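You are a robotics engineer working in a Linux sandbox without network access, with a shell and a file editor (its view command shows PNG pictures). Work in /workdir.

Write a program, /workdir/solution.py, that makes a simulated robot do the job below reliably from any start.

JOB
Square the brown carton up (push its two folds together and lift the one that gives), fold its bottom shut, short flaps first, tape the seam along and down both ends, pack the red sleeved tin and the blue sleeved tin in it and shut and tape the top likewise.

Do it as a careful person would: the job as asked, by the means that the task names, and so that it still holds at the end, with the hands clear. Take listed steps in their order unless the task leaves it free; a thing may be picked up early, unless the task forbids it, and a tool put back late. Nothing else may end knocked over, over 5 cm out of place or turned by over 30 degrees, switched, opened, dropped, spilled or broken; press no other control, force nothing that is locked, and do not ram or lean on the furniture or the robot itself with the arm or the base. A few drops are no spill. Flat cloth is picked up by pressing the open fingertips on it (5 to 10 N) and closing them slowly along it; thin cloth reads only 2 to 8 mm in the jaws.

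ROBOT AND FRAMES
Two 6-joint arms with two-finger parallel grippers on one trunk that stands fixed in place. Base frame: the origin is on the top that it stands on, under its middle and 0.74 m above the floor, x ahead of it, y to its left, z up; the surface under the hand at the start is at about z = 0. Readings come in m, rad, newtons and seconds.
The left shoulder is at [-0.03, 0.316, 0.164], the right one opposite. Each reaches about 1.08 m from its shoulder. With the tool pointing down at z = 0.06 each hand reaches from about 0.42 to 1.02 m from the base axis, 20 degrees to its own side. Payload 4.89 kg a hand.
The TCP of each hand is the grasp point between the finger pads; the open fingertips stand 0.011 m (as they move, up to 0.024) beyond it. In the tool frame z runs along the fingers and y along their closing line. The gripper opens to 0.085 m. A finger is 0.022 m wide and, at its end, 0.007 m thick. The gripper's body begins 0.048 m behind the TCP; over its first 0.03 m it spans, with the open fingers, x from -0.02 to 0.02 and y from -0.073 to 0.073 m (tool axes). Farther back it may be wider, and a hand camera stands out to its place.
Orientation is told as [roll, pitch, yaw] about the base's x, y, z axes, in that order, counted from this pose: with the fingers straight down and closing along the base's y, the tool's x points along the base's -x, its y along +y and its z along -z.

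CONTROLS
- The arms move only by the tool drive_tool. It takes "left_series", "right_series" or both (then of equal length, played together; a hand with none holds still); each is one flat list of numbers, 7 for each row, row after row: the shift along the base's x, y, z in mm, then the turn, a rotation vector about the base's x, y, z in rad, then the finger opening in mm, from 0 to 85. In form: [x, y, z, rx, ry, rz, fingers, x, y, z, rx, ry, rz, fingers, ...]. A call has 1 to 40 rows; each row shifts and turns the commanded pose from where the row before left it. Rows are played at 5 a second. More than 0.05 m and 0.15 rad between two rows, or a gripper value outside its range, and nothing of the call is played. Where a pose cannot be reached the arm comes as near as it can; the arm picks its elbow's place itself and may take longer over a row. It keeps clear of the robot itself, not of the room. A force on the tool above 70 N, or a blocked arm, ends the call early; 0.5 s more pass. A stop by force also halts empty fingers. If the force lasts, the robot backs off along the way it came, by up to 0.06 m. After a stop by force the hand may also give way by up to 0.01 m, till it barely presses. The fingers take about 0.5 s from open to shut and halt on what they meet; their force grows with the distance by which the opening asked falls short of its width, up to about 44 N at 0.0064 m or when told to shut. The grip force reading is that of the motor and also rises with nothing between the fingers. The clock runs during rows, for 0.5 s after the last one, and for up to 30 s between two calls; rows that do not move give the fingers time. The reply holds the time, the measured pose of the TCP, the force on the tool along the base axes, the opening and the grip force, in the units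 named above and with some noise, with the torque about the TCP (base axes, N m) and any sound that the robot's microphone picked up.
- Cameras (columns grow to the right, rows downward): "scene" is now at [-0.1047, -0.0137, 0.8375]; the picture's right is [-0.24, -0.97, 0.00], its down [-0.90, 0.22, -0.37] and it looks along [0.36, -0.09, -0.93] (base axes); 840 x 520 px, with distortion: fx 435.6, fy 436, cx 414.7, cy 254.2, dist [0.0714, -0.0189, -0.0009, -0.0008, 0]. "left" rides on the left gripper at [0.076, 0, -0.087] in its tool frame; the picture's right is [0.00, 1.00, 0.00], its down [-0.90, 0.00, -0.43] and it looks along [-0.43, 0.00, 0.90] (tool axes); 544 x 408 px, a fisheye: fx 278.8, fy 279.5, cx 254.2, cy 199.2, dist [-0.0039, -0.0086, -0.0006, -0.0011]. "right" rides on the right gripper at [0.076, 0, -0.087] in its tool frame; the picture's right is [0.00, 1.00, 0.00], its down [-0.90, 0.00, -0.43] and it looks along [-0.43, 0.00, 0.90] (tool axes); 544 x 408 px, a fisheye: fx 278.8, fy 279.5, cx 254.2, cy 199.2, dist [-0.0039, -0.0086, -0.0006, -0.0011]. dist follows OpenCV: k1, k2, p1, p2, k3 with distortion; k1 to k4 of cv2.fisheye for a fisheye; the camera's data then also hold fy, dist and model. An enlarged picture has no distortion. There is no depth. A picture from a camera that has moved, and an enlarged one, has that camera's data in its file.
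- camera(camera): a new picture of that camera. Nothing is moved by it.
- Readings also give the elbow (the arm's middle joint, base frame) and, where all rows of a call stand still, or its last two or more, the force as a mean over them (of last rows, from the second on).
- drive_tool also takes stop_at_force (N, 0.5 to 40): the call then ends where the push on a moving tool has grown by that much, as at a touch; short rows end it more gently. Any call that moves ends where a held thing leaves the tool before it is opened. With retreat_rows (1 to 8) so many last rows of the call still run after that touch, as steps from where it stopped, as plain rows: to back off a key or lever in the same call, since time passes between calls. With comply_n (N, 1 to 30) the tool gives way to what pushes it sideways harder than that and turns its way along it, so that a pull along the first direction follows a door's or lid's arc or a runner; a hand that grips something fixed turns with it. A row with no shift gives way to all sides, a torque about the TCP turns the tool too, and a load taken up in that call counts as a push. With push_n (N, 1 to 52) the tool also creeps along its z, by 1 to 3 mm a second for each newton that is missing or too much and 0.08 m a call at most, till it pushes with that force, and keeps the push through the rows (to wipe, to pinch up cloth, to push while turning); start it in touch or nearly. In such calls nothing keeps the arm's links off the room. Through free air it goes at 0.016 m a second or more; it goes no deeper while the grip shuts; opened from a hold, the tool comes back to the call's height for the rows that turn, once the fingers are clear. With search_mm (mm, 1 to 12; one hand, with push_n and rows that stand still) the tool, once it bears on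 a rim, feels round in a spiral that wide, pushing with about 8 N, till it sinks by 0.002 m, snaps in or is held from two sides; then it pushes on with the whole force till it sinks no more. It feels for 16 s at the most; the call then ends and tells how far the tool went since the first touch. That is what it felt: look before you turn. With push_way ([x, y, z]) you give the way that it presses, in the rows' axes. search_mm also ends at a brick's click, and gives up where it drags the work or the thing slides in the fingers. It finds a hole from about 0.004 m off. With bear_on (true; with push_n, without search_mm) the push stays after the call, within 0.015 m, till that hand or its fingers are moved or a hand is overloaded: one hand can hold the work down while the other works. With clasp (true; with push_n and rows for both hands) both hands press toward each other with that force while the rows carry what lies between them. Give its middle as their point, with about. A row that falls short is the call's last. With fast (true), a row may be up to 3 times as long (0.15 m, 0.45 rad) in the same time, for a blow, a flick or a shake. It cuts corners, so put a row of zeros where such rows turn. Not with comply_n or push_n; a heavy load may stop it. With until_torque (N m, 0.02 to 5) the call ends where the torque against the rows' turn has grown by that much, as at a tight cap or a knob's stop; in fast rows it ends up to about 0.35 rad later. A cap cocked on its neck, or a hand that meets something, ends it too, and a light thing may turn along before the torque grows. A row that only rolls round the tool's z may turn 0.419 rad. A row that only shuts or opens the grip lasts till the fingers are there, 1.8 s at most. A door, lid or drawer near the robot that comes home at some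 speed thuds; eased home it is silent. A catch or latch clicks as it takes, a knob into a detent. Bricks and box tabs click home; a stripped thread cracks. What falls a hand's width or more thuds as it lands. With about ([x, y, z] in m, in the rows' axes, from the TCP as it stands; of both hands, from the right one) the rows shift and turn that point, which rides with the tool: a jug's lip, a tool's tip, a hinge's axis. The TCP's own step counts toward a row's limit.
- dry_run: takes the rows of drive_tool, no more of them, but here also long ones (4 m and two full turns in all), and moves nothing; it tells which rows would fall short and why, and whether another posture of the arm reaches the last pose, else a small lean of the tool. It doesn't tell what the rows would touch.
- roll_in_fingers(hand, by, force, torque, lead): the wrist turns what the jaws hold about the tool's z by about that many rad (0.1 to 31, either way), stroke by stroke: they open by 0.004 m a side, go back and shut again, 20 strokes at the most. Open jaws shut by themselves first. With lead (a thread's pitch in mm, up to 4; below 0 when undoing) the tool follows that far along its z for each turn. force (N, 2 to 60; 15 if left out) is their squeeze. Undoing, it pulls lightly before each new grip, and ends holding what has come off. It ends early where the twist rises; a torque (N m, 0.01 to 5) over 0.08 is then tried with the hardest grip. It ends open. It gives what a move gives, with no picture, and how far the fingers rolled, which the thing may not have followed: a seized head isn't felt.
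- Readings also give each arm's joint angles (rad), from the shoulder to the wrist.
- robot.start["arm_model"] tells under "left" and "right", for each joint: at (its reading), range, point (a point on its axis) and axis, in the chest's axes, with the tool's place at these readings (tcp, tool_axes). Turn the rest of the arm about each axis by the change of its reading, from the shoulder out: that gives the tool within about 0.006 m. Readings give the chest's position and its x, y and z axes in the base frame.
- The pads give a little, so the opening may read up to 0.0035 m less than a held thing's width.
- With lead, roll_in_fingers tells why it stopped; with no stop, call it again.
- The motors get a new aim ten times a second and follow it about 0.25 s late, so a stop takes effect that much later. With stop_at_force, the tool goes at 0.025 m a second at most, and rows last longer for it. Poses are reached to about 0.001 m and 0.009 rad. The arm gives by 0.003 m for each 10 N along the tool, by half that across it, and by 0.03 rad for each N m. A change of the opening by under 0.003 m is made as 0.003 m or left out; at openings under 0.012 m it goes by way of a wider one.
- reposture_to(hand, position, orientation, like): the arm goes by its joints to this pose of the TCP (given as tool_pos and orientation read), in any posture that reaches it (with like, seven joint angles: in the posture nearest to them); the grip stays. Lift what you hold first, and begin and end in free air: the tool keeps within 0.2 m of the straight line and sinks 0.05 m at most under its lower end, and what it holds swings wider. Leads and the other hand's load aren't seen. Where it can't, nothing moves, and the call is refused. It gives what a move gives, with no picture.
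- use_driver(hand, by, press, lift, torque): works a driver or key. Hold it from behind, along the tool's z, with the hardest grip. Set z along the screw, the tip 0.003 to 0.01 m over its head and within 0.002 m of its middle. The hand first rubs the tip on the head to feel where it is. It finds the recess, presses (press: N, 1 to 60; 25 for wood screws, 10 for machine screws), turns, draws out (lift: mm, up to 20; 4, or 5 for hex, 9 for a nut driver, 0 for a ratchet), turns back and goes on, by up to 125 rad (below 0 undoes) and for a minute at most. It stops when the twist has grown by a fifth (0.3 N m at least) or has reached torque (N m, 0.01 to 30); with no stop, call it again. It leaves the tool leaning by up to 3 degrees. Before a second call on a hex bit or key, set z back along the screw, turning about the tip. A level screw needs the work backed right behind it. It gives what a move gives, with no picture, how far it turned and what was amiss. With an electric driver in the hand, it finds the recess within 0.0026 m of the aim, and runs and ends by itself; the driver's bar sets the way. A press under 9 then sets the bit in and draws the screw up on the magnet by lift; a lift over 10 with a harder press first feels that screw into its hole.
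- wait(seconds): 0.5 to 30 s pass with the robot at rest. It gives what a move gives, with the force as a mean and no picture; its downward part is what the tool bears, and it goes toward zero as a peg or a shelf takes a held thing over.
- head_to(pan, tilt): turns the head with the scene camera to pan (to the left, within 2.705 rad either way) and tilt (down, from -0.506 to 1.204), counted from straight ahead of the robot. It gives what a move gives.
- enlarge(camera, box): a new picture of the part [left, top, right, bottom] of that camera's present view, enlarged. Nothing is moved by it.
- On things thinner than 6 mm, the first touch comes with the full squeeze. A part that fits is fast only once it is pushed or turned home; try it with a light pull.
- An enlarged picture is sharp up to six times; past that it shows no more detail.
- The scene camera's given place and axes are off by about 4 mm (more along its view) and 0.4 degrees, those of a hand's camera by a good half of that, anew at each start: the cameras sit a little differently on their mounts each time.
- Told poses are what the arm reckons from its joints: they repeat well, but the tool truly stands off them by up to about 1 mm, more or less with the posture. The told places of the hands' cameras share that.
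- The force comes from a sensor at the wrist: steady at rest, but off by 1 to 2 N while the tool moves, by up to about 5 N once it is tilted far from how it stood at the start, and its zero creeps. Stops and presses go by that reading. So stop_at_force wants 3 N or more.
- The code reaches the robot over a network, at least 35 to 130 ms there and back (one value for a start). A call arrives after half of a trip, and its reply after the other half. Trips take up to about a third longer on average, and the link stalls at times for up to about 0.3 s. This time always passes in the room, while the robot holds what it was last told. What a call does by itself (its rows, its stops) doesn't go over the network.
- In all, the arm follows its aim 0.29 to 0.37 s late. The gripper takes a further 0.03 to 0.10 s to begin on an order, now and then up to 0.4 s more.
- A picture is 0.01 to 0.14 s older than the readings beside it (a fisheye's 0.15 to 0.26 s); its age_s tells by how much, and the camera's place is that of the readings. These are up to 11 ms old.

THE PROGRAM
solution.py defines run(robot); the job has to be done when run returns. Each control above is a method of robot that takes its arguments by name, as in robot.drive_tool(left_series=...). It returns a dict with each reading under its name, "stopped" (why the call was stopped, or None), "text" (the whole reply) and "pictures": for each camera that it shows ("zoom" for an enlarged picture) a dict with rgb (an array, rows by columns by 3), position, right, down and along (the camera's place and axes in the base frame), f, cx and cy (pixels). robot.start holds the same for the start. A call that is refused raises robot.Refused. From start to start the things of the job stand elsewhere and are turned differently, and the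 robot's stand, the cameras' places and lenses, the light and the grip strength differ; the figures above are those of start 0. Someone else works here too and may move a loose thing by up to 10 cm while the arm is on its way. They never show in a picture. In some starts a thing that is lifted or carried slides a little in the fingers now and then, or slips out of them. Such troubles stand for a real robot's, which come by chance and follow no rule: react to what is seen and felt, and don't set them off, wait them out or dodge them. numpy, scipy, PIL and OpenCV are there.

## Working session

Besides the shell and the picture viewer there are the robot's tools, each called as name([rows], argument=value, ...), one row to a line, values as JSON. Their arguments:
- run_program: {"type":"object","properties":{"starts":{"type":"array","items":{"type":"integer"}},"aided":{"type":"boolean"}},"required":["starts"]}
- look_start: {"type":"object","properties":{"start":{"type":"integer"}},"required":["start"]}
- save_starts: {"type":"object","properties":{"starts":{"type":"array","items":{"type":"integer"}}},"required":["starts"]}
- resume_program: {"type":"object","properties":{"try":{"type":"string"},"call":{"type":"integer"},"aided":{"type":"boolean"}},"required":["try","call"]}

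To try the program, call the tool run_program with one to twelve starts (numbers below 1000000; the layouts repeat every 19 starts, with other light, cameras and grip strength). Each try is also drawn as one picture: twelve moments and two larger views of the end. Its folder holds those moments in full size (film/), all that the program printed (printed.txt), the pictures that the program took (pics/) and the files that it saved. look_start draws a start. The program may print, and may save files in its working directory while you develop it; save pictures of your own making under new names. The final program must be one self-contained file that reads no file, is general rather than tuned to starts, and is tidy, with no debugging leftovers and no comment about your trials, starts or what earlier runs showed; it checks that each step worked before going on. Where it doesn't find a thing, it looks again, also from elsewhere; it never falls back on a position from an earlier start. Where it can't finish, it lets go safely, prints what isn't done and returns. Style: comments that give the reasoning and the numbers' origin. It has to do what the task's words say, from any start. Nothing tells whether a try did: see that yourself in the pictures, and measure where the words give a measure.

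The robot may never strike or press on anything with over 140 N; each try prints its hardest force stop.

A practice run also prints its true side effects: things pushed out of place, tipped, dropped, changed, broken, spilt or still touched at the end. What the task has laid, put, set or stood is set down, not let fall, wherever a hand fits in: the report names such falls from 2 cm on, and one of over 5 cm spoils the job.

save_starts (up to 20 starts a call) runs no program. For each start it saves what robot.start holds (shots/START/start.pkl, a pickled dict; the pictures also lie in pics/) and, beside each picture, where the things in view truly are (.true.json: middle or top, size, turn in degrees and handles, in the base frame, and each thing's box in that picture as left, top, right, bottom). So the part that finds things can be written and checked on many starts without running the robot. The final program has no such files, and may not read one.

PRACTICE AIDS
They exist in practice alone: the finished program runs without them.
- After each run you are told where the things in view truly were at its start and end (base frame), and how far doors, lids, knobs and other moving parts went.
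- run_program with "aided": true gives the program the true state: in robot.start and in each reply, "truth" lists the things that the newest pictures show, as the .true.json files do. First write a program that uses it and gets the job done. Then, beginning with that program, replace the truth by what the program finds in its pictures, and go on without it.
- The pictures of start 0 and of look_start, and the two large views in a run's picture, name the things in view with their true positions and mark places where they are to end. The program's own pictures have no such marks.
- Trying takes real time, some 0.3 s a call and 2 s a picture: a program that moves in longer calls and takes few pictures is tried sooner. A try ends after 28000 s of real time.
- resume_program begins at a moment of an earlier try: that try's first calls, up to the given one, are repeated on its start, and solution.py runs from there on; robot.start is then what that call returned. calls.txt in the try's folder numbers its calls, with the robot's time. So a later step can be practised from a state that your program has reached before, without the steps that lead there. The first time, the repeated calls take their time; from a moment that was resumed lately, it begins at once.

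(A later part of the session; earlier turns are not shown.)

```bash
cd /workdir; cat > /tmp/ed1.py <<'E'
import re
def sub(f,a,b,n=1):
    p='/workdir/src/'+f; s=open(p).read()
    assert s.count(a)>=1,(f,a[:70]); assert n==0 or s.count(a)==n,(f,s.count(a),a[:70])
    open(p,'w').write(s.replace(a,b))
def cut(f,a,b,new):
    """replace from the start of a up to (not including) b"""
    p='/workdir/src/'+f; s=open(p).read(); assert s.count(a)==1,(f,s.count(a),a[:60]); i=s.index(a); j=s.index(b,i+1) if b else len(s)
    open(p,'w').write(s[:i]+new+s[j:])
E
cat > /tmp/ed2.py <<'E'
import sys; sys.path.insert(0,'/tmp')
from ed1 import *
# ---- geometry
cut('a_geo.py','def table_place(frame):','def placed(','''def heading(direction):
    return np.degrees(np.arctan2(direction[1], direction[0]))


def table_place(frame):
    """x, y and yaw of a pose."""
    return np.array([frame[0, 3], frame[1, 3], heading(frame[:3, 0])])


''')
sub('a_geo.py','def blend(a, b, share):','''def is_near(a, b, distance, angle):
    return (apart(a, b) < np.array([distance, np.radians(angle)])).all()


def blend(a, b, share):''')
sub('a_geo.py','import re\nfrom contextlib','import re\nfrom collections import Counter\nfrom contextlib')
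sub('a_geo.py','from itertools import product','from functools import partial\nfrom itertools import product')
# ---- arms
sub('b_arm.py','    def way_to(self, arm, goal, opening):','''    def lower(self, arm, goal, guard):
        """Go down to a pose, or to a touch up to 15 mm short of it: what a hand holds may have slid."""
        try:
            self.drive({arm: [goal]}, 0.005, guard=guard)
        except Trouble:
            if apart(arm.tool, goal)[0] > 0.015:
                raise

    def withdraw(self):
        """Take the hands off whatever they are at: steep or loaded ones straight up, others back along themselves."""
        paths = {}
        for arm in self.arms:
            way = Z if len(arm.load) or arm.tool[2, 2] < -cos(20) else -arm.tool[:3, 2]
            moves = [Move([pose(way * distance) @ arm.aim]) for distance in (0, 0.04, 0.08, 0.14, 0.2)]
            paths[arm] = moves[np.minimum(self.rate(arm, moves, arm.width, arm.load, beside=NO_LOAD), PLENTY).argmax()].poses
        self.drive(paths, 0.015)

    def way_to(self, arm, goal, opening):''')
# ---- things
sub('c_things.py','''def load_of(name, grip):
    """A held thing as balls in the tool frame; `grip` is the tool's pose in the thing's frame."""
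    balls = GUN_BALLS if name == "gun" else TIN_BALLS
    return laid_out(inverse(grip), balls)[0]
''','''def load_of(name, grip):
    """A held thing as balls in the tool frame; `grip` is the tool's pose in the thing's frame."""
    return laid_out(inverse(grip), BALLS[name])[0]
''')
sub('c_things.py','''TIN_BALLS = np.array([[x, y, TIN[2], 0.024] for x in (-0.04, 0, 0.04) for y in (-0.01, 0.01)])
''','''TIN_BALLS = np.array([[x, y, TIN[2], 0.024] for x in (-0.04, 0, 0.04) for y in (-0.01, 0.01)])
BALLS = {"gun": GUN_BALLS, **{name: TIN_BALLS for name in TINS}}
WIDTHS = {"gun": HANDLE_WIDTH, **{name: 2 * TIN[1] for name in TINS}}   # where they are gripped
''')
sub('c_things.py','''    def solid(self):''','''    def long_flap(self, side):
        """For the upper long flap on one side of the ground frame: its crease's pose, y outward, and its angle."""
        crease = self.ground() @ on_table(0, 0, 90 - 90 * side) @ pose([0, INNER[1], self.top() - CARD])
        return crease, self.folded[2 if crease[:3, 1] @ self.frame[:3, 1] > 0 else 3]

    def solid(self):''')
sub('c_things.py','''        return self.body(([0, 0, self.top()], [INNER[0], 0.04, 0.05]))
''','''        return self.body(([0, 0, self.top()], [INNER[0], 0.04, 0.05]))

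    def blocks(self):
        return self.roofed() if min(self.folded[2:]) > 40 else self.solid()
''')
# ---- seeing
cut('d_see.py','    def refine(self, picture, frame, width, reach=(0, 0)):','    def search(','''    def refine(self, picture, frame, width, reach=(0, 0), plane=np.eye(4)):
        """The best pose near one, moving along a plane, and its score. First all within `reach` (metres, degrees) are tried."""
        size = max(norm(points[..., :2]).max() for _, (points, _) in self.groups)
        finest = max(0.0015, 1.6 * norm(frame[:3, 3] - picture.position) / picture.focal[0])   # some pixels wide

        def best_of(shifts, turns, probe):
            steps = np.array(list(product(shifts, shifts, turns)))
            frames = plane @ shifted(inverse(plane) @ frame, steps)
            scores = self.score(picture, frames, probe) - 1e-4 * norm(steps / (np.abs(steps).max(0) + 1e-9))
            return frames[scores.argmax()], scores.max(), not steps[scores.argmax()].any()

        frame = best_of(sweep(-reach[0], reach[0], width), sweep(-reach[1], reach[1], np.degrees(width / size)), width)[0]
        for probe in np.geomspace(width, finest / 4, 6):
            for _ in range(6):
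                steps = np.array([-0.4, 0, 0.4]) * probe
                frame, score, stays = best_of(steps, np.degrees(steps / size), max(probe, finest))
                if stays:
                    break
        return frame, score

''')
cut('d_see.py','def fit_box(picture, box, reach):','# The leaflets are A3','''def fit_box(picture, box, reach=(0, 0)):
    """The box at the best pose within `reach` (metres, degrees) of where it is thought to be, and its score."""
    for width in max(0.006, reach[0] / 14), 0.003:   # what it hides of itself changes as it is moved
        frame, score = box_outline(box, picture).refine(picture, box.frame, width, reach)
        box, reach = box.but(frame=frame), (0, 0)
    return box, score


def find_box(picture, shapes):
    """The best of the shapes that the box may have, and its score. Unless one shows plainly in place, 12 cm around are searched."""
    def best_within(*reach):
        return max((fit_box(picture, shape, reach) for shape in shapes), key=lambda result: result[1])

    near = best_within(0.018, 7)
    far = near if near[1] > BOX_PLAIN else best_within(0.12, 35)
    return far if far[1] > near[1] + 0.05 else near


def best_shape(picture, boxes):
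    """Of several shapes of the box, the one with the most edges met."""
    outlines = [box_outline(box, picture) for box in boxes]
    return boxes[np.argmax([(outline.score(picture, box.frame[None], 0.003)[0] - 0.5) * outline.pieces
                            for box, outline in zip(boxes, outlines)])]


def fit_shape(picture, box):
    """The lying box with its walls, or the standing one with its upper flaps, at the angles that they show."""
    if not box.upper_end and not box.shut:
        return best_shape(picture, [box.but(angle=box.angle + change) for change in sweep(-8, 8, 1)])
    for k in (2, 3, 0, 1) if box.upper_end and box.upper_end not in box.shut else ():
        if k > 1 or max(box.folded[2:]) < 30:   # folded long flaps hide the short ones
            angles = [box.folded[k], *range(-15, 91, 3)]
            box = best_shape(picture, [box.but(folded=box.folded[:k] + (angle,) + box.folded[k + 1:]) for angle in angles])
    return box


''')
sub('d_see.py','def find_leaflets(picture):','''def without_gun(picture, name, places):
    """The gun's red hub can pass for the red tin, so it is masked for that."""
    if name != "red tin" or "gun" not in places:
        return picture
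    picture = copy(picture)
    picture.hide([[*apply(places["gun"], HUB), 0.04]])
    return picture


def find_again(picture, name, places):
    """The place and score of a loose thing that is probably where it was, but may have been moved."""
    picture, old = without_gun(picture, name, places), places[name]
    near = OUTLINES[name].refine(picture, old, 0.004, (0.012, 5))
    far = near if near[1] > PLAIN else find(picture, name, old)
    place, score = far if far[1] > max(near[1] + 0.03, FOUND) else near
    return place @ on_table(0, 0, 180 * (name in TINS and place[:3, 0] @ old[:3, 0] < 0)), score


def find_leaflets(picture):''')
sub('d_see.py','''FOUND = 0.42   # an outline scores about 0.55 on its thing, and below this elsewhere
''','''FOUND, PLAIN = 0.42, 0.52           # a loose thing's outline scores about 0.55 on it, and below 0.42 elsewhere
BOX_FOUND, BOX_PLAIN = 0.5, 0.64    # the box's scores about 0.7, and up to 0.57 where only some edges are met
''')
cut('d_see.py','    def look(self, pan=HEAD_PANS[0]):','    def calibrate(','''    def glance(self):
        """A picture past the arms, wherever they are."""
        return self.scene_picture(self.robot.camera(camera="scene")["pictures"]["scene"])

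    def look(self, pan=HEAD_PANS[0]):
        self.clear_view(pan)
        return self.glance()

''')
cut('d_see.py','    @staticmethod\n    def without_gun','    def survey(','')
sub('d_see.py','find(self.without_gun(','find(without_gun(')
cut('d_see.py','    def loose_thing(self, name, places, arm):',None,'''    def loose_thing(self, name, places, arm):
        """Where a thing is that a hand is lined up on; someone may have moved it meanwhile."""
        place, score = find_again(self.hand_picture(arm), name, places)
        if score < FOUND:
            raise Trouble(f"the {name} is not where it was")
        return places[name] if is_near(place, places[name], 0.007, 3.5) else place   # that is within this camera's own error

    def grip_on_gun(self, arm, grip):
        """The tool's pose in the frame of the gun that it holds, which may have pivoted and slid between the pads."""
        pads = pose(arm.tool[:3, 3], axes(arm.tool[:3, 1], arm.tool[:3, 0]))
        gun, score = OUTLINES["gun"].refine(self.hand_picture(arm), arm.tool @ inverse(grip), 0.003, (0.015, 14), pads)
        if score < FOUND:
            raise Trouble("the gun has slipped in the fingers")
        return inverse(gun) @ arm.tool

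    def flat_carton(self, place):
        """Where exactly the flat carton is, which was seen at this place."""
        return OUTLINES["carton"].refine(self.close_up(apply(place, FLAT_MIDDLE * X), 0.26), place, 0.004, (0.008, 2))[0]

    def box(self, picture, shapes):
        """Where the box is and what shape it has, from this picture or else from others; and a close-up of it."""
        for picture in chain([picture], self.views()):
            box, score = find_box(picture, shapes)
            if score > BOX_FOUND:
                picture = self.close_up(box.frame[:3, 3], 0.22)
                return fit_box(picture, fit_shape(picture, fit_box(picture, box)[0]))[0], picture
        raise Trouble("could not find the box")

    def tins_in(self, box, arm):
        """The tins whose sleeves show on the floor of the box, to a hand above it."""
        points = footprint(-INNER[0] + 0.01, INNER[0] - 0.01, INNER[1] - 0.01, 0.004)[:, :3] + Z * 2 * TIN[2]
        colours, seen = self.hand_picture(arm).sample(apply(box.ground(), points), 0.002)
        colours = colours[seen > 0.95] - np.median(colours[seen > 0.95], 0)
        # A sleeve's top is a sixth of that area; a third of one will do.
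        return {name for name, colour in zip(TINS, (RED, BLUE / 1.5)) if (colours @ colour > 0.5).sum() > len(points) / 18}

''')
sub('a_geo.py','from itertools import product','from itertools import chain, product')
cut('c_things.py','def footprint(','CARTON_POINTS =','''def footprint(x_from, x_to, half_width, step=0.025):
    """A rectangle on the table as a grid of points (balls without size)."""
    return np.array([[x, y, 0.005, 0] for x in sweep(x_from, x_to, step) for y in sweep(-half_width, half_width, step)])


''')
E
python /tmp/ed2.py
cat > /tmp/tc.py <<'E'
import sys; sys.path.insert(0,'dev'); sys.path.insert(0,'/tmp')
from see import *
ims=[]
for r in ('048_start16','050_start16','051_start16','052_start48','049_start16'):
    for l,D,f in shots('runs/'+r):
        if l['cam']=='zoom' and l.get('box') and l['box'][1] and (l.get('step','').startswith('tape') or 'step' not in l): print(f,l.get('step'),l['box'][1]); ims.append(D['rgb'])
sheet(ims[:6],3,560)
E
python /tmp/tc.py
```

```text
runs/048_start16/pics/225_zoom.png tape the bottom [-1]
runs/051_start16/pics/381_zoom.png tape the top [-1, 1]
runs/052_start48/pics/243_zoom.png tape the bottom [-1]
```

View /workdir/v/a.png

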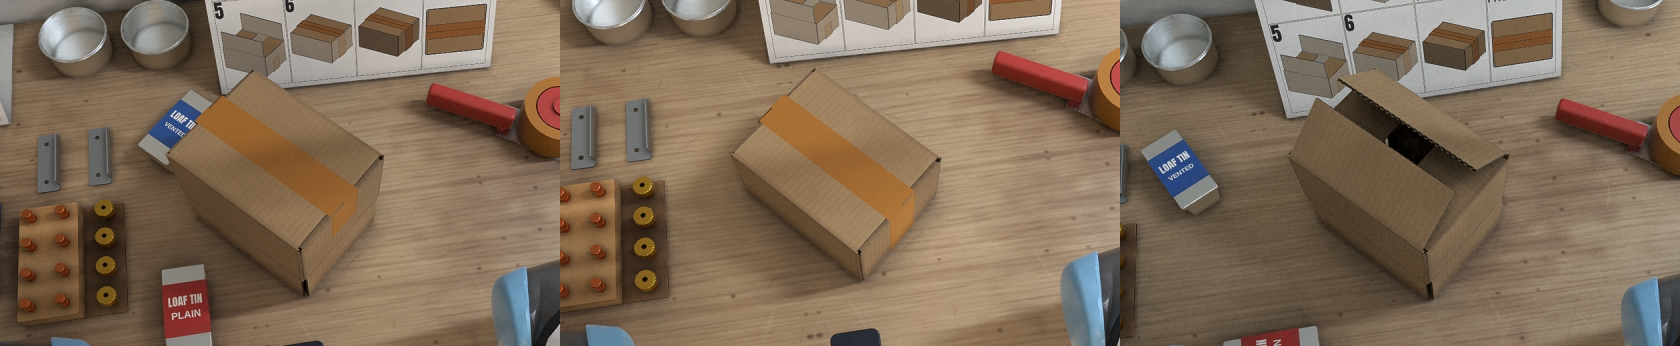

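```bash
cd /workdir; cat > /tmp/tc.py <<'E'
import sys; sys.path.insert(0,'dev'); sys.path.insert(0,'/tmp')
from see import *
for r,n in (('048_start16','225'),('051_start16','381'),('052_start48','243')):
    for l,D,f in shots('runs/'+r):
        if '/'+n+'_zoom' in f:
            p=picture_of(l,D); b=S.Box(np.array(l['box'][0]),tuple(l['box'][1])); b,s=S.fit_box(p,b,(0.018,7)); top=b.top()
            path=[(-0.104,top-d) for d in(0.07,0.06,0.05,0.04,0.03,0.02,0.01)]+[(x,top) for x in np.arange(-0.09,0.1,0.02)]
            pts=np.array([[[x,y,z] for x,z in path] for y in(0,-0.045,0.045)])
            c,seen=p.sample(S.apply(b.ground(),pts.reshape(-1,3)).reshape(pts.shape),0.002)
            print(f,round(s,2),np.round(((c[1]+c[2])/2-c[0])@S.BLUE,2))
E
python /tmp/tc.py
```

```text
runs/048_start16/pics/225_zoom.png 0.67 [0.03 0.16 0.36 0.46 0.47 0.48 0.49 0.54 0.51 0.5  0.5  0.48 0.52 0.55 0.58 0.6  0.6 ]
runs/051_start16/pics/381_zoom.png 0.65 [0.42 0.43 0.44 0.44 0.45 0.46 0.46 0.55 0.53 0.52 0.52 0.52 0.53 0.55 0.57 0.58 0.61]
runs/052_start48/pics/243_zoom.png 0.61 [ 0.    0.01  0.01 -0.   -0.   -0.    0.01  0.04  0.01 -0.01  0.   -0.06 -0.03  0.03  0.    0.    0.01]
```

```bash
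cd /workdir; cat > /tmp/ed3.py <<'E'
import sys; sys.path.insert(0,'/tmp')
from ed1 import *
F='e_job.py'
sub('d_see.py','# The leaflets are A3','''def shows_tape(picture, box, *stretches):
    """Whether tape lies all along these stretches of the standing box: the seam (0) and the end walls (-1, 1)."""
    for end in stretches:
        if end:
            line = [[end * OUTER[0], 0, box.top() - depth] for depth in sweep(0.008, 0.04, 0.004)]
        else:
            line = [[along, 0, box.top()] for along in sweep(-0.09, 0.09, 0.01)]
        colours, seen = picture.sample(apply(box.ground(), np.array(line) + np.array([[0 * Y], [0.045 * Y], [-0.045 * Y]])), 0.002)
        bare = (colours[1:].mean(0) - colours[0]) @ BLUE < 0.2   # the card beside it is bluer by about 0.5
        if (bare & (seen.min(0) > 0.95)).mean() > 0.25:
            return False
    return True


# The leaflets are A3''')
sub(F,'''TAPING_GRIPS = [gun_grip(lean, 1, -0.05) for lean in (-44,)]''','''TAPING_GRIP = gun_grip(-44, 1, -0.05)''')
sub(F,'''    return (apart(place, site) < np.array([0.008, 0.06])).all()
''','''    return is_near(place, site, 0.008, 3.5)


def shift_to(box, axis, goal):
    """The shift over the table (x, y, yaw) that lines a box's own axis up with that of a pose."""
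    return np.array([*(goal - box.frame)[:2, 3], wrapped(heading(goal[:3, :3] @ axis) - heading(box.frame[:3, :3] @ axis), 180)])


def half_way(box, site):
    return pose((site - box.frame)[:3, 3] / 2) @ box.frame
''')
sub(F,'''        balls = GUN_BALLS if name == "gun" else TIN_BALLS
''','''        balls = BALLS[name]
''')
sub(F,'def handing_over(self, site, grip, home, reserved):','def handing_over(self, site, home, reserved):')
sub(F,'self.parking("gun", spots, [grip], reserved)','self.parking("gun", spots, [TAPING_GRIP], reserved)')
cut(F,'    def taping_site(self, gun):','    def turning_site(','''    def taping_site(self, gun):
        """Where the box is to stand, and all moves made there.

        The seam has to lie about diagonal, so that the left arm has the gun at its own side.
        """
        sites = np.array([on_table(*site) for site in product(sweep(0.26, 0.365, 0.015), sweep(-0.2, 0.01, 0.015), (45, 35, 55))])
        free = self.floor_room(sites, footprint(-0.125, 0.125, OUTER[1]))
        sites, free = sites[free > 0.01], free[free > 0.01]
        moves = [Move(taping_outline(upside_down(site), TAPING_GRIP) + taping_outline(Box(site, (-1,)), TAPING_GRIP)) for site in sites]
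        with self.supposing(without=["gun"]):
            room = np.minimum(self.cell.rate(self.left, moves, HANDLE_WIDTH, load_of("gun", TAPING_GRIP)), free)
        cost = [0.03 * norm((table_place(site) - [0.29, 0, 45]) * [1, 0.7, 0.003]) for site in sites]
        order = np.argsort(cost - np.minimum(room, PLENTY))

        def moves_of(site):
            with self.supposing(without=["gun"]):
                moves = self.closing(upside_down(site)) + self.closing(Box(site, (-1,)))
            return moves + [self.handing_over(site, gun, swept(*moves))]

        return self.best(sites[order[room[order] > 0]], moves_of, "to tape the box")

''')
sub(F,'def turning_site(self, site, grip, gun, reserved):','def turning_site(self, site, gun, reserved):')
cut(F,'                first = self.rolling(upside_down(place, (-1,)), Y, sense)','        return self.best(list(product([site, *places]','''                first = self.rolling(upside_down(place, (-1,)), Y, sense, place)
                second = self.rolling(Box(first[0].way, (-1,)), Y, sense, place)
                moves = [*first, *second, *self.rolling(upside_down(site, (-1,)), Y, 0, place), self.steering(Box(second[0].way, (-1,)), site)]
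            return moves + [self.handing_over(site, gun, np.vstack([reserved, swept(*moves)]))]

''')
cut(F,'''        def moves_of(k):
            rolls = self.standing_up''','        chosen, moves = self.best(order','''        def moves_of(k):
            moves = self.erecting(*candidates[k], taping_site)
            moves[0].moved = laid_out([blend(flat, candidates[k][0], share) for share in (0.5, 1)] + [ends[k]], CARTON_POINTS)
            return moves

''')
sub(F,'''    def squaring(self, flat, slide):
        """The outlines of both hands' moves in squaring, the carton sliding lengthwise between them."""
''','''    def erecting(self, flat, slide, taping_site):
        """All moves from squaring the flat carton until it stands at the taping site."""
        fixed, giving = self.squaring(flat, slide)
        box = lying_box(flat @ pose(X * slide))
        with self.supposing(without=["carton"]):
            rolls = self.rolling(box, X, -1, half_way(box, taping_site))
            return [*self.cell.choose_pair([fixed], 0.05, [giving], 0.05, "carton"), *rolls, self.steering(Box(rolls[0].way), taping_site)]

    def closing(self, box):
        """All moves that pack the standing box, if it has a bottom, and shut its upper end."""
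        moves = [*self.taping(box, TAPING_GRIP), *self.short_folding(box), *self.long_folding(box)]
        return moves + [self.packing(box, corner) for corner in (1, -1) if box.shut]

    @staticmethod
    def squaring(flat, slide, angle=2):
        """The outlines of both hands' moves in squaring from this angle on, the carton sliding lengthwise between them."""
''')
sub(F,'giving_fold_hand(flat, 2, 0.012, 0.05), giving_fold_hand(flat, 2, 0.012, 0),','giving_fold_hand(flat, angle, 0.012, 0.05), giving_fold_hand(flat, angle, 0.012, 0),')
sub(F,'*[giving_fold_hand(slid, angle, 0, 0) for angle in (65, 90, 135)]])','*[giving_fold_hand(slid, later, 0, 0) for later in (65, 90, 135)]])')
cut(F,'    def dragging(self, flat, site):','''        def moves():
            holds = [touching(np.array([at, 0, 0.011])''','''    @staticmethod
    def floor_way(place, goal, room_at):
        """Corners (x, y, yaw) of a way over the table; room_at gives the room at each of a list of poses."""
        start, end = table_place(place), table_place(goal)
        end[2] = start[2] + wrapped(end[2] - start[2])
        return find_path(lambda places: room_at([on_table(*place) for place in places]), start, end, np.array([0.05, 0.05, 15]), 0.012)

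    def sliding(self, place, grip, goal):
        """The right hand's poses that slide the gun over the table; none if things are in the way."""
        def room_at(places):
            arm_room = self.cell.rate(self.right, [Move([place @ grip]) for place in places], HANDLE_WIDTH, work="gun")
            return np.minimum(arm_room, self.floor_room(places, GUN_BALLS, ["gun"]))

        with suppress(Trouble):
            corners = self.floor_way(place, goal, room_at)
            return [on_table(*place) @ grip for a, b in zip(corners, corners[1:]) for place in np.linspace(a, b, 9)[1:]]

    def dragging(self, flat, site):
        """One hand's move that slides the flat carton under two fingertips."""
        corners, way = self.floor_way(flat, site, lambda places: self.floor_room(places, CARTON_POINTS, ["carton", "mounts"])), [flat]
        for a, b in zip(corners, corners[1:]):
            # The fingertips turn it only while it also slides, by 0.3 m a radian; in a tight turn they go round in circles.
            circles = max(0, round((0.3 * np.radians(abs(b - a)[2]) - norm((b - a)[:2])) / (2 * np.pi * 0.01)))
            for share in np.linspace(0, 1, max(5, 6 * circles)):
                angle = 360 * circles * share
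                way.append(on_table(*a + (b - a) * share + 0.01 * (circles > 0) * (X * cos(angle) + Y * sin(angle))))
        way.append(site)

''')
sub(F,'def rolling(self, box, axis, sense, shift=(0, 0, 0)):','def rolling(self, box, axis, sense, goal):')
sub(F,'for no roll; meanwhile the box goes over the table by `shift` (x, y, yaw).','for no roll; meanwhile that axis goes over the table to line up with that of the pose `goal`.')
sub(F,'shares[:, None] * shift)','shares[:, None] * shift_to(box, axis, goal))')
cut(F,'    def standing_up(self, box, site):','    def short_folding(','''    def steering(self, box, site):
        """One hand's move that slides the standing box to a site, holding it by an upper long flap."""
        ground, grips = box.ground(), []
        way = [blend(ground, site, share) for share in sweep(0, 1, 0.25)]
        for crease, angle in map(box.long_flap, (1, -1)):
            rim = [pose([0, CARD / 2, FLAP - 0.012], leaning(X, lean, camera * X)) for lean in (0, 15, -15, 30, -30) for camera in (1, -1)]
            folded = max(box.folded[2:]) > 20
            grips += [inverse(ground) @ crease @ pose(0 * Z, turn(X, angle)) @ grip for grip in (corner_grips(1, -1) if folded else rim)]

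        def moves_of(arm):
            moves = [Move([drawn_back(ground @ grip, 0.06), *[place @ grip for place in way], drawn_back(site @ grip, 0.06)]) for grip in grips]
            with self.supposing(without=["box"]):
                return [self.cell.choose(arm, moves, 0.03 if folded else 0.04, work="box")]

        move, = self.best(self.cell.arms, moves_of, "to take the box by a flap")[1]
        self.moving(move, way, footprint(-OUTER[0], OUTER[0], OUTER[1]), "box")
        return move

''')
sub(F,'def least_room(*moves):','''def corner_grips(*ends):
    """In a long flap's frame, pinches on its corners, leant so far that the gripper's links stay beyond the box's end."""
    return [pose([end * (INNER[0] - 0.012), CARD / 2, 0.05], leaning(end * X, lean, camera * X))
            for end, lean, camera in product(ends, (62, 55, 70), (1, -1))]


def least_room(*moves):''')
cut(F,'        hinge, pinches = ground @ pose([0, INNER[1], top - CARD]), []','            pinches.append(','''        (crease, folded), pinches = box.long_flap(1), []
        for grip in corner_grips(1):
            poses = [crease @ pose(0 * Z, turn(X, angle)) @ grip for angle in (*np.linspace(folded, 48, 7), 32, 18)]
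''')
sub(F,'''    def packing(self, box, corner):''','''    def peeking(self, box):
        """A move of the left hand to where its camera sees the box's far end wall."""
        moves = [Move([box.ground() @ pose([out, 0, box.top() + up], leaning(X, lean, camera * X))])
                 for out, up, lean, camera in product((0.19, 0.16), (0.04, 0.08), (45, 30, 15), (1, -1))]
        return self.cell.choose(self.left, moves, self.left.opening)

    def packing(self, box, corner):''')
cut(F,'TRIES = 3\n',None,open('/tmp/job_new.py').read())
E
cat > /tmp/job_new.py <<'E'
TRIES = 4   # for each action of a step


class Job:
    """The steps of the job, and where the things are believed to be."""

    def __init__(self, robot):
        self.cell = Cell(robot)
        self.eyes, self.plan = Eyes(self.cell), Planner(self.cell)
        self.left, self.right = self.cell.arms
        self.places = {}       # of the things that lie on the table
        self.parked = {}       # where the tins are out of the way
        self.held = {}         # for a hand's side: the name of what it holds, its grip, and where that lay
        self.packed = set()
        self.box = None        # once the carton has been opened
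        self.shapes = []       # what else may have become of the box since it was last seen
        self.squaring_site = self.slide = self.taping_site = self.turning_site = self.sense = None
        self.gun_spot = self.gun_home = self.reserved = None

    # ---- keeping track

    def set_place(self, name, place):
        self.places[name] = place
        self.cell.blocks[name] = blocks_of(name, place)

    def forget(self, name):
        self.places.pop(name, None)
        self.cell.blocks.pop(name, None)

    def set_box(self, box, *shapes):
        self.box, self.shapes = box, list(shapes)
        self.cell.blocks["box"] = box.blocks() if box else []

    def missing(self):
        return [name for name in BALLS if name not in self.places and name not in self.packed]

    def look_around(self):
        """Take the arms out of the way and see where everything is now."""
        if set(self.missing()) & set(TINS) and self.box and self.box.upper_end == 1:
            self.cell.travel(self.left, self.plan.packing(self.box, 1).poses[0], OPEN)
            self.packed |= self.eyes.tins_in(self.box, self.left)
        picture = self.eyes.look()
        if self.box and "carton" in self.places:   # has it opened?
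            box, score = find_box(picture, [self.box, *self.shapes])
            if score > BOX_FOUND + 0.05 and box.angle > 15:
                self.forget("carton")
            self.set_box(None if "carton" in self.places else box)
        lost = self.missing()
        for name in sorted(self.places, key=lambda name: name != "gun"):
            place, score = find_again(picture, name, self.places)
            if score > FOUND:   # else it is hidden, and a hand's camera will check before it is taken
                self.set_place(name, self.eyes.flat_carton(place) if name == "carton" else place)
            elif name == "carton":
                lost.append(name)
        if self.box:
            self.look_at_box(picture)
        for name, place in self.eyes.find_things(lost, self.places)[0].items() if lost else ():
            self.set_place(name, place)

    def look_at_box(self, picture):
        box, close_up = self.eyes.box(picture, [self.box, *self.shapes])
        self.set_box(box)
        # Only tape keeps the long flaps from springing back.
        if min(box.folded[2:]) > 80 and shows_tape(close_up, box, -1, 0):
            with suppress(Trouble):   # without room for a look at the far wall, the rest has to do
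                self.cell.begin(self.plan.peeking(box))
                if not shows_tape(self.eyes.hand_picture(self.left), box, 1):
                    return
            self.set_box(Box(box.frame, box.shut + (box.upper_end,)))

    def check_in_place(self):
        """Look past the arms whether someone has moved the carton while they were on their way."""
        picture = self.eyes.glance()
        if self.box:
            box, score = find_box(picture, [self.box])
            if score > BOX_FOUND and not is_near(box.frame, self.box.frame, 0.012, 6):
                self.set_box(box)
                raise Trouble("the box is not where it was")
        else:
            place, score = find_again(picture, "carton", self.places)
            if score > FOUND and not is_near(place, self.places["carton"], 0.012, 4):
                self.set_place("carton", place)
                raise Trouble("the carton is not where it was")

    def let_go(self):
        """After a mishap: free the hands, and set down what one of them still holds."""
        cell = self.cell
        for arm in cell.arms:
            arm.aim = arm.tool
            if arm.side not in self.held or abs(arm.width - WIDTHS[self.held[arm.side][0]]) > 0.007:
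                self.open(arm, min(arm.width + 0.016, OPEN))
        with suppress(Trouble):
            self.check_in_place()
        cell.withdraw()
        for arm in [arm for arm in cell.arms if arm.side in self.held]:
            name, grip, origin = self.held[arm.side]
            spots = shifted(origin, np.array(sorted(product(sweep(-0.12, 0.12, 0.02), sweep(-0.12, 0.12, 0.02), [0]), key=np.linalg.norm)))
            room = np.minimum(self.plan.floor_room(spots, BALLS[name]), cell.rate(arm, [Move(reaching(spot, grip)) for spot in spots], arm.width))
            self.put(arm, spots[np.argmax(room > 0.004)])

    # ---- loose things

    def pick(self, arm, name, grips, spot=None):
        """Grip a loose thing by the best of the grips with which it can also be set down on `spot`."""
        cell, place = self.cell, self.places[name]
        moves = [Move(reaching(place, grip) + ([] if spot is None else reaching(spot, grip)), grip) for grip in grips]
        move = cell.choose(arm, moves, JAWS[name], work=name)
        cell.begin(move)
        self.forget(name)   # it has to be searched for unless it shows here
        self.set_place(name, self.eyes.loose_thing(name, {**self.places, name: place}, arm))
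        if not is_near(self.places[name], place, 0.02, 12):
            raise Trouble(f"the {name} is not where it was")
        above, tool, _ = reaching(self.places[name], move.way)
        cell.drive({arm: [above, drawn_back(tool, 0.05)]})
        cell.drive({arm: [tool]}, 0.006, guard=12)
        cell.grip(arm, SHUT)
        if abs(arm.width - WIDTHS[name]) > 0.007:
            raise Trouble(f"the fingers missed the {name}")
        return move.way

    def lift(self, arm, name, grip):
        self.held[arm.side], arm.load = (name, grip, self.places[name]), load_of(name, grip)
        self.forget(name)
        self.cell.drive({arm: [raised(arm.aim, 0.05)]}, 0.015)

    def open(self, arm, opening):
        self.held.pop(arm.side, None)
        arm.load = NO_LOAD
        self.cell.grip(arm, opening)

    def leave(self, arm, name, place):
        """Let go of a thing that is on the table, and draw the hand back."""
        self.open(arm, JAWS[name] if name == "gun" else arm.width + 0.016)
        self.set_place(name, place)
        self.cell.drive({arm: [drawn_back(arm.aim, APPROACH)]}, 0.025)

    def put(self, arm, place):
        """Set a held thing down on the table."""
        name, grip, _ = self.held[arm.side]
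        self.cell.travel(arm, raised(place @ grip, 0.05))
        self.cell.drive({arm: [raised(place @ grip, 0.025)]}, 0.02)
        self.cell.lower(arm, place @ grip, 15)
        self.leave(arm, name, place)

    def is_parked(self, name):
        return name in self.packed or name in self.parked and is_near(self.places[name], self.parked[name], 0.012, 10)

    def park_tins(self):
        """Move each tin that is in the way, or that the left hand cannot take as it has to for packing."""
        for name in sorted([name for name in TINS if not self.is_parked(name)], key=lambda name: -self.places[name][0, 3]):
            spots = self.plan.tin_spots(name, self.places[name], self.taping_site, self.reserved)
            if spots:
                move = self.plan.carrying(self.cell.arms, name, self.places[name], TIN_GRIPS, spots)
                self.lift(move.arm, name, self.pick(move.arm, name, TIN_GRIPS, move.way))
                self.put(move.arm, move.way)
            self.parked[name] = self.places[name]

    def move_gun(self, spots):
        """The right hand takes the gun to one of the spots. It slides it if it can: lifted flat, the gun pivots in a weak grip."""
        spot = self.plan.carrying([self.right], "gun", self.places["gun"], FETCH_GRIPS, spots).way
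        grip = self.pick(self.right, "gun", FETCH_GRIPS, spot)
        self.gun_home = self.places["gun"] if self.gun_home is None else self.gun_home
        way = self.plan.sliding(self.places["gun"], grip, spot)
        if way:
            self.cell.drive({self.right: way}, 0.015, 0.08)
            self.leave(self.right, "gun", spot)
        else:
            self.lift(self.right, "gun", grip)
            self.put(self.right, spot)

    def fetch_gun(self):
        self.move_gun([self.gun_spot])

    def return_gun(self):
        """Lay the gun back, as near to where it lay as the right arm has room."""
        steps = sorted(product((0, 0.015, -0.015), (0, 0.015, -0.015), (0, 10, -10)), key=np.count_nonzero)
        self.move_gun(shifted(self.gun_home, np.array(steps)))

    # ---- making room

    def survey(self):
        for name, place in self.eyes.survey().items():
            self.set_place(name, place)

    def choose_sites(self):
        """Decide where each step is done. The tins are left out of that: they will make way."""
        plan, gun = self.plan, self.places["gun"]
        with plan.supposing(without=["carton", *TINS]):
            self.taping_site, taping = plan.taping_site(gun)
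            (self.turning_site, self.sense), turning = plan.turning_site(self.taping_site, gun, swept(*taping[:-1]))
            (self.squaring_site, self.slide), squaring = plan.squaring_site(self.places["carton"], self.taping_site)
        self.gun_spot, self.reserved = turning[-1].way, swept(*taping[:-1], *turning, *squaring)

    @staticmethod
    def will_do(place, site, moves_of):
        """Whether a place is the site, or near it with room for the moves that are to be made there."""
        with suppress(Trouble):
            return is_at(place, site) or is_near(place, site, 0.025, 10) and least_room(*moves_of()) > 0.008

    def carton_is_placed(self):
        flat = self.places.get("carton")
        return self.box or self.will_do(flat, self.squaring_site, lambda: self.plan.erecting(flat, self.slide, self.taping_site))

    def drag_carton(self):
        """Slide the flat carton to the squaring site."""
        cell, move = self.cell, self.plan.dragging(self.places["carton"], self.squaring_site)
        arm, poses = move.arm, move.poses
        cell.begin(move)
        self.check_in_place()
        unloaded = arm.force
        cell.drive({arm: [raised(poses[1], 0.002)]}, 0.015)
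        cell.press(arm, -Z, 18, 0.0003, unloaded)
        sunk = arm.aim[2, 3] - poses[1][2, 3]
        self.set_place("carton", self.squaring_site)
        cell.drive({arm: [raised(tool, sunk) for tool in poses[1:-1]]}, 0.012, 0.05, settle=True)
        cell.drive({arm: poses[-1:]}, 0.02)

    def box_is_placed(self):
        return self.will_do(self.box.ground(), self.taping_site, lambda: self.plan.closing(self.box))

    def steer(self):
        """Slide the standing box to the taping site, or half way there if no hand has room for all of it."""
        cell, box, goal = self.cell, self.box, self.taping_site
        try:
            move = self.plan.steering(box, goal)
        except Trouble:
            goal = blend(box.ground(), goal, 0.5)
            move = self.plan.steering(box, goal)
        cell.begin(move)
        self.check_in_place()
        self.pinch(move)
        self.set_box(box.but(frame=goal @ inverse(box.ground()) @ box.frame), box)
        cell.play([move], 2, -1, 0.01, 0.06)
        cell.grip(move.arm, 0.02)
        cell.play([move], -1, None, 0.02)

    def pinch(self, move):
        """Go to a move's second pose and grip a flap there; in two steps, so that the box is not jerked."""
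        self.cell.play([move], 1, 2, 0.008, guard=6)
        self.cell.grip(move.arm, 0.012)
        self.cell.grip(move.arm, SHUT)
        if not 0.001 < move.arm.width < 0.007:
            raise Trouble("the fingers missed the flap")

    # ---- squaring and turning

    def square(self):
        """Push the folds together, lift the one that gives, and fold it past square so that it stays."""
        cell, left, right = self.cell, self.left, self.right
        flat, first = (self.box.frame @ inverse(lying_box(np.eye(4)).frame), self.box.angle) if self.box else (self.places["carton"], 2)
        slide = 0 if self.box else self.slide   # a carton that has stayed half open is finished where it is
        slid = flat @ pose(X * slide)

        def arc(frame, start, end, gap, lift):
            return [giving_fold_hand(frame, angle, gap, lift) for angle in sweep(start, end, 5)]

        fixed, giving = self.plan.squaring(flat, slide, first)
        with self.plan.supposing(without=["carton", "box"]):
            cell.choose_pair([fixed], 0.05, [giving], 0.05, "carton")
        cell.begin(fixed, giving)
        self.check_in_place()
        cell.drive({left: [fixed_fold_hand(flat, 0.012)], right: arc(flat, first, first, 0.012, -0.0007)}, 0.008, guard=15, settle=True)
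        unloaded, box = right.force, lying_box(slid)
        self.set_box(box, *[box.but(angle=angle) for angle in range(84, 10, -6)])
        cell.drive({left: [fixed_fold_hand(flat, -0.002)], right: arc(flat, first, first, -0.002, -0.0007)}, 0.002, settle=True)
        if first < 15:   # from about 12 N on, the fold rises with the fingertips
            cell.press(right, -flat[:3, 0], 16, 0.0004, unloaded)
            squeeze = (right.aim - giving_fold_hand(flat, first, 0, -0.0007))[:3, 3] @ flat[:3, 0]
            cell.drive({right: arc(flat, first, 15, squeeze, -0.0007)}, 0.003, settle=True)
            if (right.force - unloaded) @ flat[:3, 0] < 5:
                raise Trouble("the fingertips slipped off the fold")
        start = max(first, 15) + 15
        cell.drive({right: arc(flat, start, max(start, 60), -0.002, 0.001)}, 0.008)
        cell.drive({left: [fixed_fold_hand(slid, -0.002)], right: [pose((slid - flat)[:3, 3]) @ right.aim]}, 0.008)
        # The left fingers lean out of the rising wall's way; then the right ones, which now sit in the
        # notch of their fold, hold the box down alone.
        cell.drive({left: [fixed_fold_hand(slid, 0.003, 0.0095, 25)], right: arc(slid, max(start, 65), 90, 0, -0.001)}, 0.012)
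        cell.drive({right: arc(slid, 90, 90, 0, -0.005)}, 0.002)
        cell.drive({left: [fixed_fold_hand(slid, 0.015, 0.012, 25), fixed.poses[-1]]}, 0.015)
        cell.fold_back(left)
        # The creases spring back by about 45 degrees, less the longer they are held.
        cell.drive({right: [giving_fold_hand(slid, angle, 0, -0.004 * (135 - angle) / 45) for angle in sweep(95, 135, 5)]}, 0.01)
        cell.wait(5)
        cell.drive({right: arc(slid, 130, 80, 0, 0.001) + arc(slid, 80, 80, 0.02, 0.04)}, 0.012)

    def roll(self, axis, sense, start, end):
        """Clasp the box and roll it a quarter turn, on its way to `end`; if there is more room for that, shift it to `start` first."""
        cell, box = self.cell, self.box
        is_away = (np.abs(shift_to(box, axis, start)) > [0.012, 0.012, 5]).any()
        pair = self.plan.best([(sense, end), (0, start)][:1 + is_away], lambda way: self.plan.rolling(box, axis, *way), "to clasp the box")[1]
        cell.begin(*pair)
        self.check_in_place()
        cell.play(pair, 1, 2, 0.02, settle=True)
        unloaded = self.left.force - self.right.force
        cell.play(pair, 2, 3, 0.003, settle=True)
        if (self.left.force - self.right.force - unloaded) @ unit((self.left.tool - self.right.tool)[:3, 3]) / 2 < 1.5:
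            raise Trouble("the hands missed the box")
        self.set_box(Box(pair[0].way, box.shut), box)
        for first, last, step in ((3, -3, 0.015), (-3, -2, 0.003), (-2, -1, 0.005), (-1, None, 0.02)):
            cell.play(pair, first, last, step)

    def stand_bottom_up(self):
        start = lying_box(self.squaring_site @ pose(X * self.slide))
        self.roll(X, -1, start.frame, half_way(start, self.taping_site))

    def lay_on_end(self):
        self.roll(Y, self.sense * np.sign(self.box.frame[:3, 0] @ self.turning_site[:3, 0]), self.turning_site, self.turning_site)

    def stand_upright(self):
        self.roll(Y, np.sign(self.box.frame[2, 0]), self.turning_site, self.turning_site)

    # ---- flaps

    def fold_short_flaps(self):
        """Fold the short flaps well past flat; they spring back to about 65 degrees."""
        cell, box, pair = self.cell, self.box, self.plan.short_folding(self.box)
        cell.begin(*pair)
        self.check_in_place()
        cell.play(pair, 1, 2, 0.008, guard=6)
        self.set_box(box.but(folded=(65, 65, 0, 0)), box)
        cell.play(pair, 2, -3, 0.006)
        cell.wait(2)
        cell.play(pair, -3, None, 0.015)

    def fold_long_flaps(self):
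        """Fold the long flaps over the short ones; they spring back to about 52 degrees.

        A long flap would jam on the edge of a short one that stands up, so the right hand holds both
        short flaps down until a long one covers them. Its crease takes more force than the table's
        friction holds, so the left hand pinches that flap and turns it, which also keeps the box in place.
        """
        cell, box, left, right = self.cell, self.box, self.left, self.right
        pinch, hold, first, second = self.plan.long_folding(box)
        cell.begin(pinch, hold)
        self.check_in_place()
        self.pinch(pinch)
        cell.drive({right: [raised(hold.poses[1], 0.045)]}, 0.02)
        cell.lower(right, hold.poses[1], 15)
        self.shapes = [box.but(folded=box.folded[:2] + (52, 52))]
        cell.play([pinch], 2, -3, 0.006, 0.07)
        cell.play([hold], 0, 1, 0.02)
        for move in first, second:
            cell.begin(move, staying=cell.other(move.arm))
            unloaded = move.arm.force
            cell.play([move], 1, 2, 0.02)
            cell.play([move], 2, -3, 0.005, guard=15)
            cell.press(move.arm, -Z, 10, 0.0003, unloaded)
            if move is first:
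                cell.play([pinch], -3, -1, 0.006, 0.07)
                cell.grip(left, 0.02)
                cell.play([pinch], -1, None, 0.015)
        cell.play([first, second], -3, None, 0.015)

    # ---- tape

    def tape(self):
        """One strip up the near end wall, along the seam and down the far end wall, cut there."""
        cell, box, left, right = self.cell, self.box, self.left, self.right
        ground, top, spot = box.ground(), box.top(), self.places["gun"]
        wall, over = OUTER[0] + ROLLER_RADIUS, top + ROLLER_RADIUS
        _, ahead, behind = self.plan.taping(box, TAPING_GRIP)
        grip = self.pick(left, "gun", [TAPING_GRIP])
        self.lift(left, "gun", grip)

        def tool(along, height, tilt, push=0 * Z):
            """The tool pose for the roller there, advanced by as much as arm and grip give under `push`."""
            gun = ground @ gun_pose(along, height, tilt)
            lever, push = apply(gun, ROLLER) - apply(gun, grip[:3, 3]), ground[:3, :3] @ push
            return pose(0.0003 * push + 0.04 * np.cross(np.cross(lever, push), lever)) @ gun @ grip

        def roller():
            return apply(inverse(ground) @ left.tool @ inverse(grip), ROLLER)

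        def stroke(way, *stations):
            """Roll through stations (along, height, tilt, force), pressing that way; return the aim's last offset."""
            offset, direction = np.eye(4), ground[:3, :3] @ way
            for *where, force in stations:
                goal = tool(*where, force * way)
                cell.drive({left: [offset @ goal]}, 0.005, settle=True)
                cell.press(left, direction, force, (goal - tool(*where))[:3, 3] @ direction / force, unloaded)
                offset = pose((left.aim - goal)[:3, 3])
            return offset

        def hold_down(move):
            free = right.force
            cell.drive({right: [raised(move.poses[1], -0.004)]}, 0.008, settle=True)
            cell.press(right, -Z, 16, 0.0003, free)

        cell.travel(left, tool(-wall - 0.04, top - LEG, START_TILT))
        grip = self.eyes.grip_on_gun(left, grip)
        self.held["left"] = "gun", grip, spot
        cell.begin(ahead, staying=left)
        self.check_in_place()
        hold_down(ahead)
        cell.drive({left: [tool(-wall - 0.015, top - LEG - 0.002, START_TILT)]}, 0.008, settle=True)
        self.shapes, unloaded, cell.heard = [box.but(folded=(90, 90, 90, 90))], left.force, ""
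        # The tape takes from 4 N on. The grip bears 0.9 N m, which sets the forces that go with each tilt.
        stroke(X, *[(-wall, top - depth, START_TILT, 5.7) for depth in (LEG + 0.002, 0.03, 0.006)])
        ground = ground @ pose(X * (roller()[0] + wall - 0.002))   # where the wall was felt; the pads gave 2 mm
        cell.drive({left: [tool(-wall + 0.009, over + 0.004, START_TILT), tool(-0.095, over + 0.004, START_TILT)]}, 0.003)
        offset = stroke(-Z, (-0.095, over, START_TILT, 11), (-0.07, over, START_TILT + 5, 11))
        if "rip" not in cell.heard:
            raise Trouble("no tape is coming off the roll")
        grip = pose(-X * offset[2, 3]) @ grip   # the hand sits that much nearer the nose than it seemed
        cell.play([ahead], 0, 1, 0.02)
        cell.fold_back(right)
        offset = stroke(-Z, (-0.05, over, 16, 11), (-0.02, over, 24, 10), (0.02, over, 32, 9), (0.06, over, 40, 8))
        cell.blocks["box"] = box.body()
        cell.begin(behind, staying=left)
        hold_down(behind)
        # Pushed down on the edge, the roller would wedge there and shove the box, so it goes round it free.
        cell.drive({left: [offset @ tool(0.098, over, END_TILT, -7 * Z), tool(wall - 0.007, over - 0.003, END_TILT),
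                           tool(wall + 0.001, over - 0.009, END_TILT), tool(wall + 0.002, top - 0.012, END_TILT)]}, 0.004)
        offset = stroke(-X, *[(wall, top - depth, END_TILT, 5.5) for depth in (0.012, 0.03, LEG)])
        for tilt in sweep(46, CUT_TILT, 2):   # standing the gun up brings its blade to the tape
            cell.drive({left: [offset @ tool(wall, top - LEG, tilt, -4.7 * X)]}, 0.005, 0.03)
            if "snap" in cell.heard:
                break
        cell.drive({left: [tool(wall + 0.03, top - LEG, tilt)]}, 0.008)
        cell.play([behind], 0, 1, 0.02)
        cell.blocks["box"] = box.blocks()
        self.put(left, spot)

    # ---- packing

    def pack(self, name, corner):
        """Lay a tin lengthwise in one half of the box."""
        cell, left = self.cell, self.left
        above, inside, aside, down, *shove = self.plan.packing(self.box, corner).poses
        self.lift(left, name, self.pick(left, name, PACKING_GRIPS))
        cell.travel(left, above)
        self.check_in_place()
        cell.drive({left: [inside, aside]}, 0.008, 0.05, guard=8)
        cell.lower(left, down, 12)
        self.open(left, left.width + 0.008)
        cell.drive({left: [aside]}, 0.015)
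        if name == TINS[0]:   # only with this one against the wall is there room for the fingers round the other
            cell.grip(left, SHUT)
            cell.drive({left: shove}, 0.008, 0.04, guard=10)
        cell.drive({left: [inside, above]}, 0.015, 0.08)

    # ---- the whole

    def steps(self):
        """Each step's name and stages. A stage is a test and the action that makes it hold; the last one is the step itself."""
        tins = (lambda: all(map(self.is_parked, TINS))), self.park_tins
        gun = (lambda: is_near(self.places["gun"], self.gun_spot, 0.015, 10) and self.gun_home is not None), self.fetch_gun
        ready = tins, (self.box_is_placed, self.steer), gun

        def closing(name, end):
            return [(f"fold the {name}'s short flaps", *ready, (lambda: min(self.box.folded[:2]) > 45, self.fold_short_flaps)),
                    (f"fold the {name}'s long flaps", *ready, (lambda: min(self.box.folded[2:]) > 40, self.fold_long_flaps)),
                    (f"tape the {name}", *ready, (lambda: end in self.box.shut, self.tape))]

        def packing(name, corner):
            return f"pack the {name}", *ready, (lambda: name in self.packed, partial(self.pack, name, corner))

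        return [("square the carton", tins, (self.carton_is_placed, self.drag_carton), (lambda: self.box and self.box.angle > 80, self.square)),
                ("stand it bottom up", tins, (lambda: self.box.upper_end == -1, self.stand_bottom_up)),
                *closing("bottom", -1),
                ("turn the box over", tins, gun, (lambda: self.box.upper_end > -1, self.lay_on_end), (lambda: self.box.upper_end == 1, self.stand_upright)),
                packing("red tin", 1), packing("blue tin", -1),
                *closing("top", 1),
                ("put the tape gun back", (lambda: is_near(self.places["gun"], self.gun_home, 0.03, 18), self.return_gun))]

    def accomplish(self, stages):
        """Act on the first stage that does not hold and look at the outcome, until the last one holds."""
        tries = Counter()
        while not stages[-1][0]():
            action = next(action for holds, action in stages if not holds())
            tries[action] += 1
            if tries[action] > TRIES:
                raise Trouble(f"it did not work in {TRIES} tries")
            try:
                action()
            except (Trouble, self.cell.robot.Refused) as trouble:
                print(f"Letting go and looking again: {trouble}.")
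                self.let_go()
            self.look_around()


def run(robot):
    job = Job(robot)
    steps = job.steps()
    try:
        job.survey()
        job.choose_sites()
        while steps:
            job.accomplish(steps[0][1:])
            print(f"Done: {steps.pop(0)[0]}.")
    except (Trouble, robot.Refused) as trouble:
        print(f"Giving up: {trouble}. Not done: {', '.join(step[0] for step in steps)}.")
        with suppress(Trouble, robot.Refused):
            job.let_go()
            job.cell.fold_back(*job.cell.arms)
E
python /tmp/ed3.py; python dev/build.py final; wc -l solution.py; python -m pyflakes solution.py 2>&1 | head
```

```text
2171 solution.py
python3.13: No module named pyflakes
```

```bash
cd /workdir; grep -h -E "steer:[0-9]+/grip|fold_long_flaps:[0-9]+/grip" runs/052_start48/log.txt runs/05[01]*/log.txt runs/04[4-9]*/log.txt | sed 's/F\[.*w/w/' | awk '{print $2,$NF}' | head -40 | tr '\n' ';'; echo; grep -h "fold_short_flaps" runs/052_start48/log.txt | cut -c1-200 | head -4;  grep -h "roll:" runs/052_start48/log.txt | cut -c1-220 | head -8
```

```text
steer:1642/grip:496 w11.9;steer:1643/grip:496 w3.6;steer:1645/grip:496 w30.0;fold_long_flaps:1673/grip:496 w11.9;fold_long_flaps:1674/grip:496 w3.6;fold_long_flaps:1687/grip:496 w20.1;fold_long_flaps:1576/grip:461 w12.0;fold_long_flaps:1577/grip:461 w3.6;fold_long_flaps:1590/grip:461 w20.0;fold_long_flaps:1577/grip:461 w12.0;fold_long_flaps:1578/grip:461 w3.6;fold_long_flaps:1591/grip:461 w20.0;
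107 fold_short_flaps:1656/_begin:1924 t=230 camera left
108 fold_short_flaps:1656/_begin:1924 t=230 camera right
109 fold_short_flaps:1657 t=233 |l p[390,95,240] F[-0.6,-0.7,0.5] M[0.18,-0.1,-0.02] w0.0 |r p[191,-104,240] F[0.3,-0.7,0.0] M[0.09,0.04,0.04] w0.0
110 fold_short_flaps:1658 t=240 |l p[324,29,176] F[-0.6,-1.5,3.9] M[0.22,-0.07,-0.04] w0.0 |r p[256,-37,175] F[-0.2,0.8,3.1] M[0.05,0.06,0.02] w0.0
67 roll:1616/_begin:1924 t=150 camera left
68 roll:1616/_begin:1924 t=150 camera right
69 stand_bottom_up:1623/roll:1618 t=151 |l p[301,145,92] F[0.0,-0.5,-0.1] M[0.1,0.02,0.01] w0.0 |r p[330,-142,86] F[0.9,-1.6,0.3] M[0.16,0.09,0.07] w60.1
70 stand_bottom_up:1623/roll:1618 t=154 |l p[303,126,92] F[-0.6,2.8,-0.2] M[0.13,-0.04,0.06] w0.0 |r p[327,-123,86] F[0.9,-5.2,-0.2] M[0.17,0.09,0.06] w60.1
71 stand_bottom_up:1623/roll:1618 t=157 |l p[290,123,151] F[-0.4,2.7,-0.2] M[0.22,0.02,0.01] w0.0 |r p[323,-125,138] F[-0.2,-3.9,1.3] M[-0.06,-0.25,-0.08] w60.4
72 stand_bottom_up:1623/roll:1618 t=158 |l p[291,124,139] F[-0.2,3.7,1.9] M[0.09,0.01,0.03] w0.0 |r p[323,-124,127] F[0.6,-4.0,3.5] M[-0.05,-0.21,-0.06] w60.4
73 stand_bottom_up:1623/roll:1618 t=160 |l p[288,143,138] F[0.2,-1.4,-0.4] M[0.19,0.03,0.0] w0.0 |r p[325,-143,127] F[-0.4,-0.4,1.5] M[-0.04,-0.19,-0.1] w60.1
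74 stand_bottom_up:1623/roll:1618 t=161 |l p[286,163,158] F[0.1,-0.9,-0.7] M[0.09,0.02,0.02] w0.0 |r p[326,-164,146] F[-0.3,-0.2,1.1] M[-0.02,-0.13,-0.08] w60.1
```

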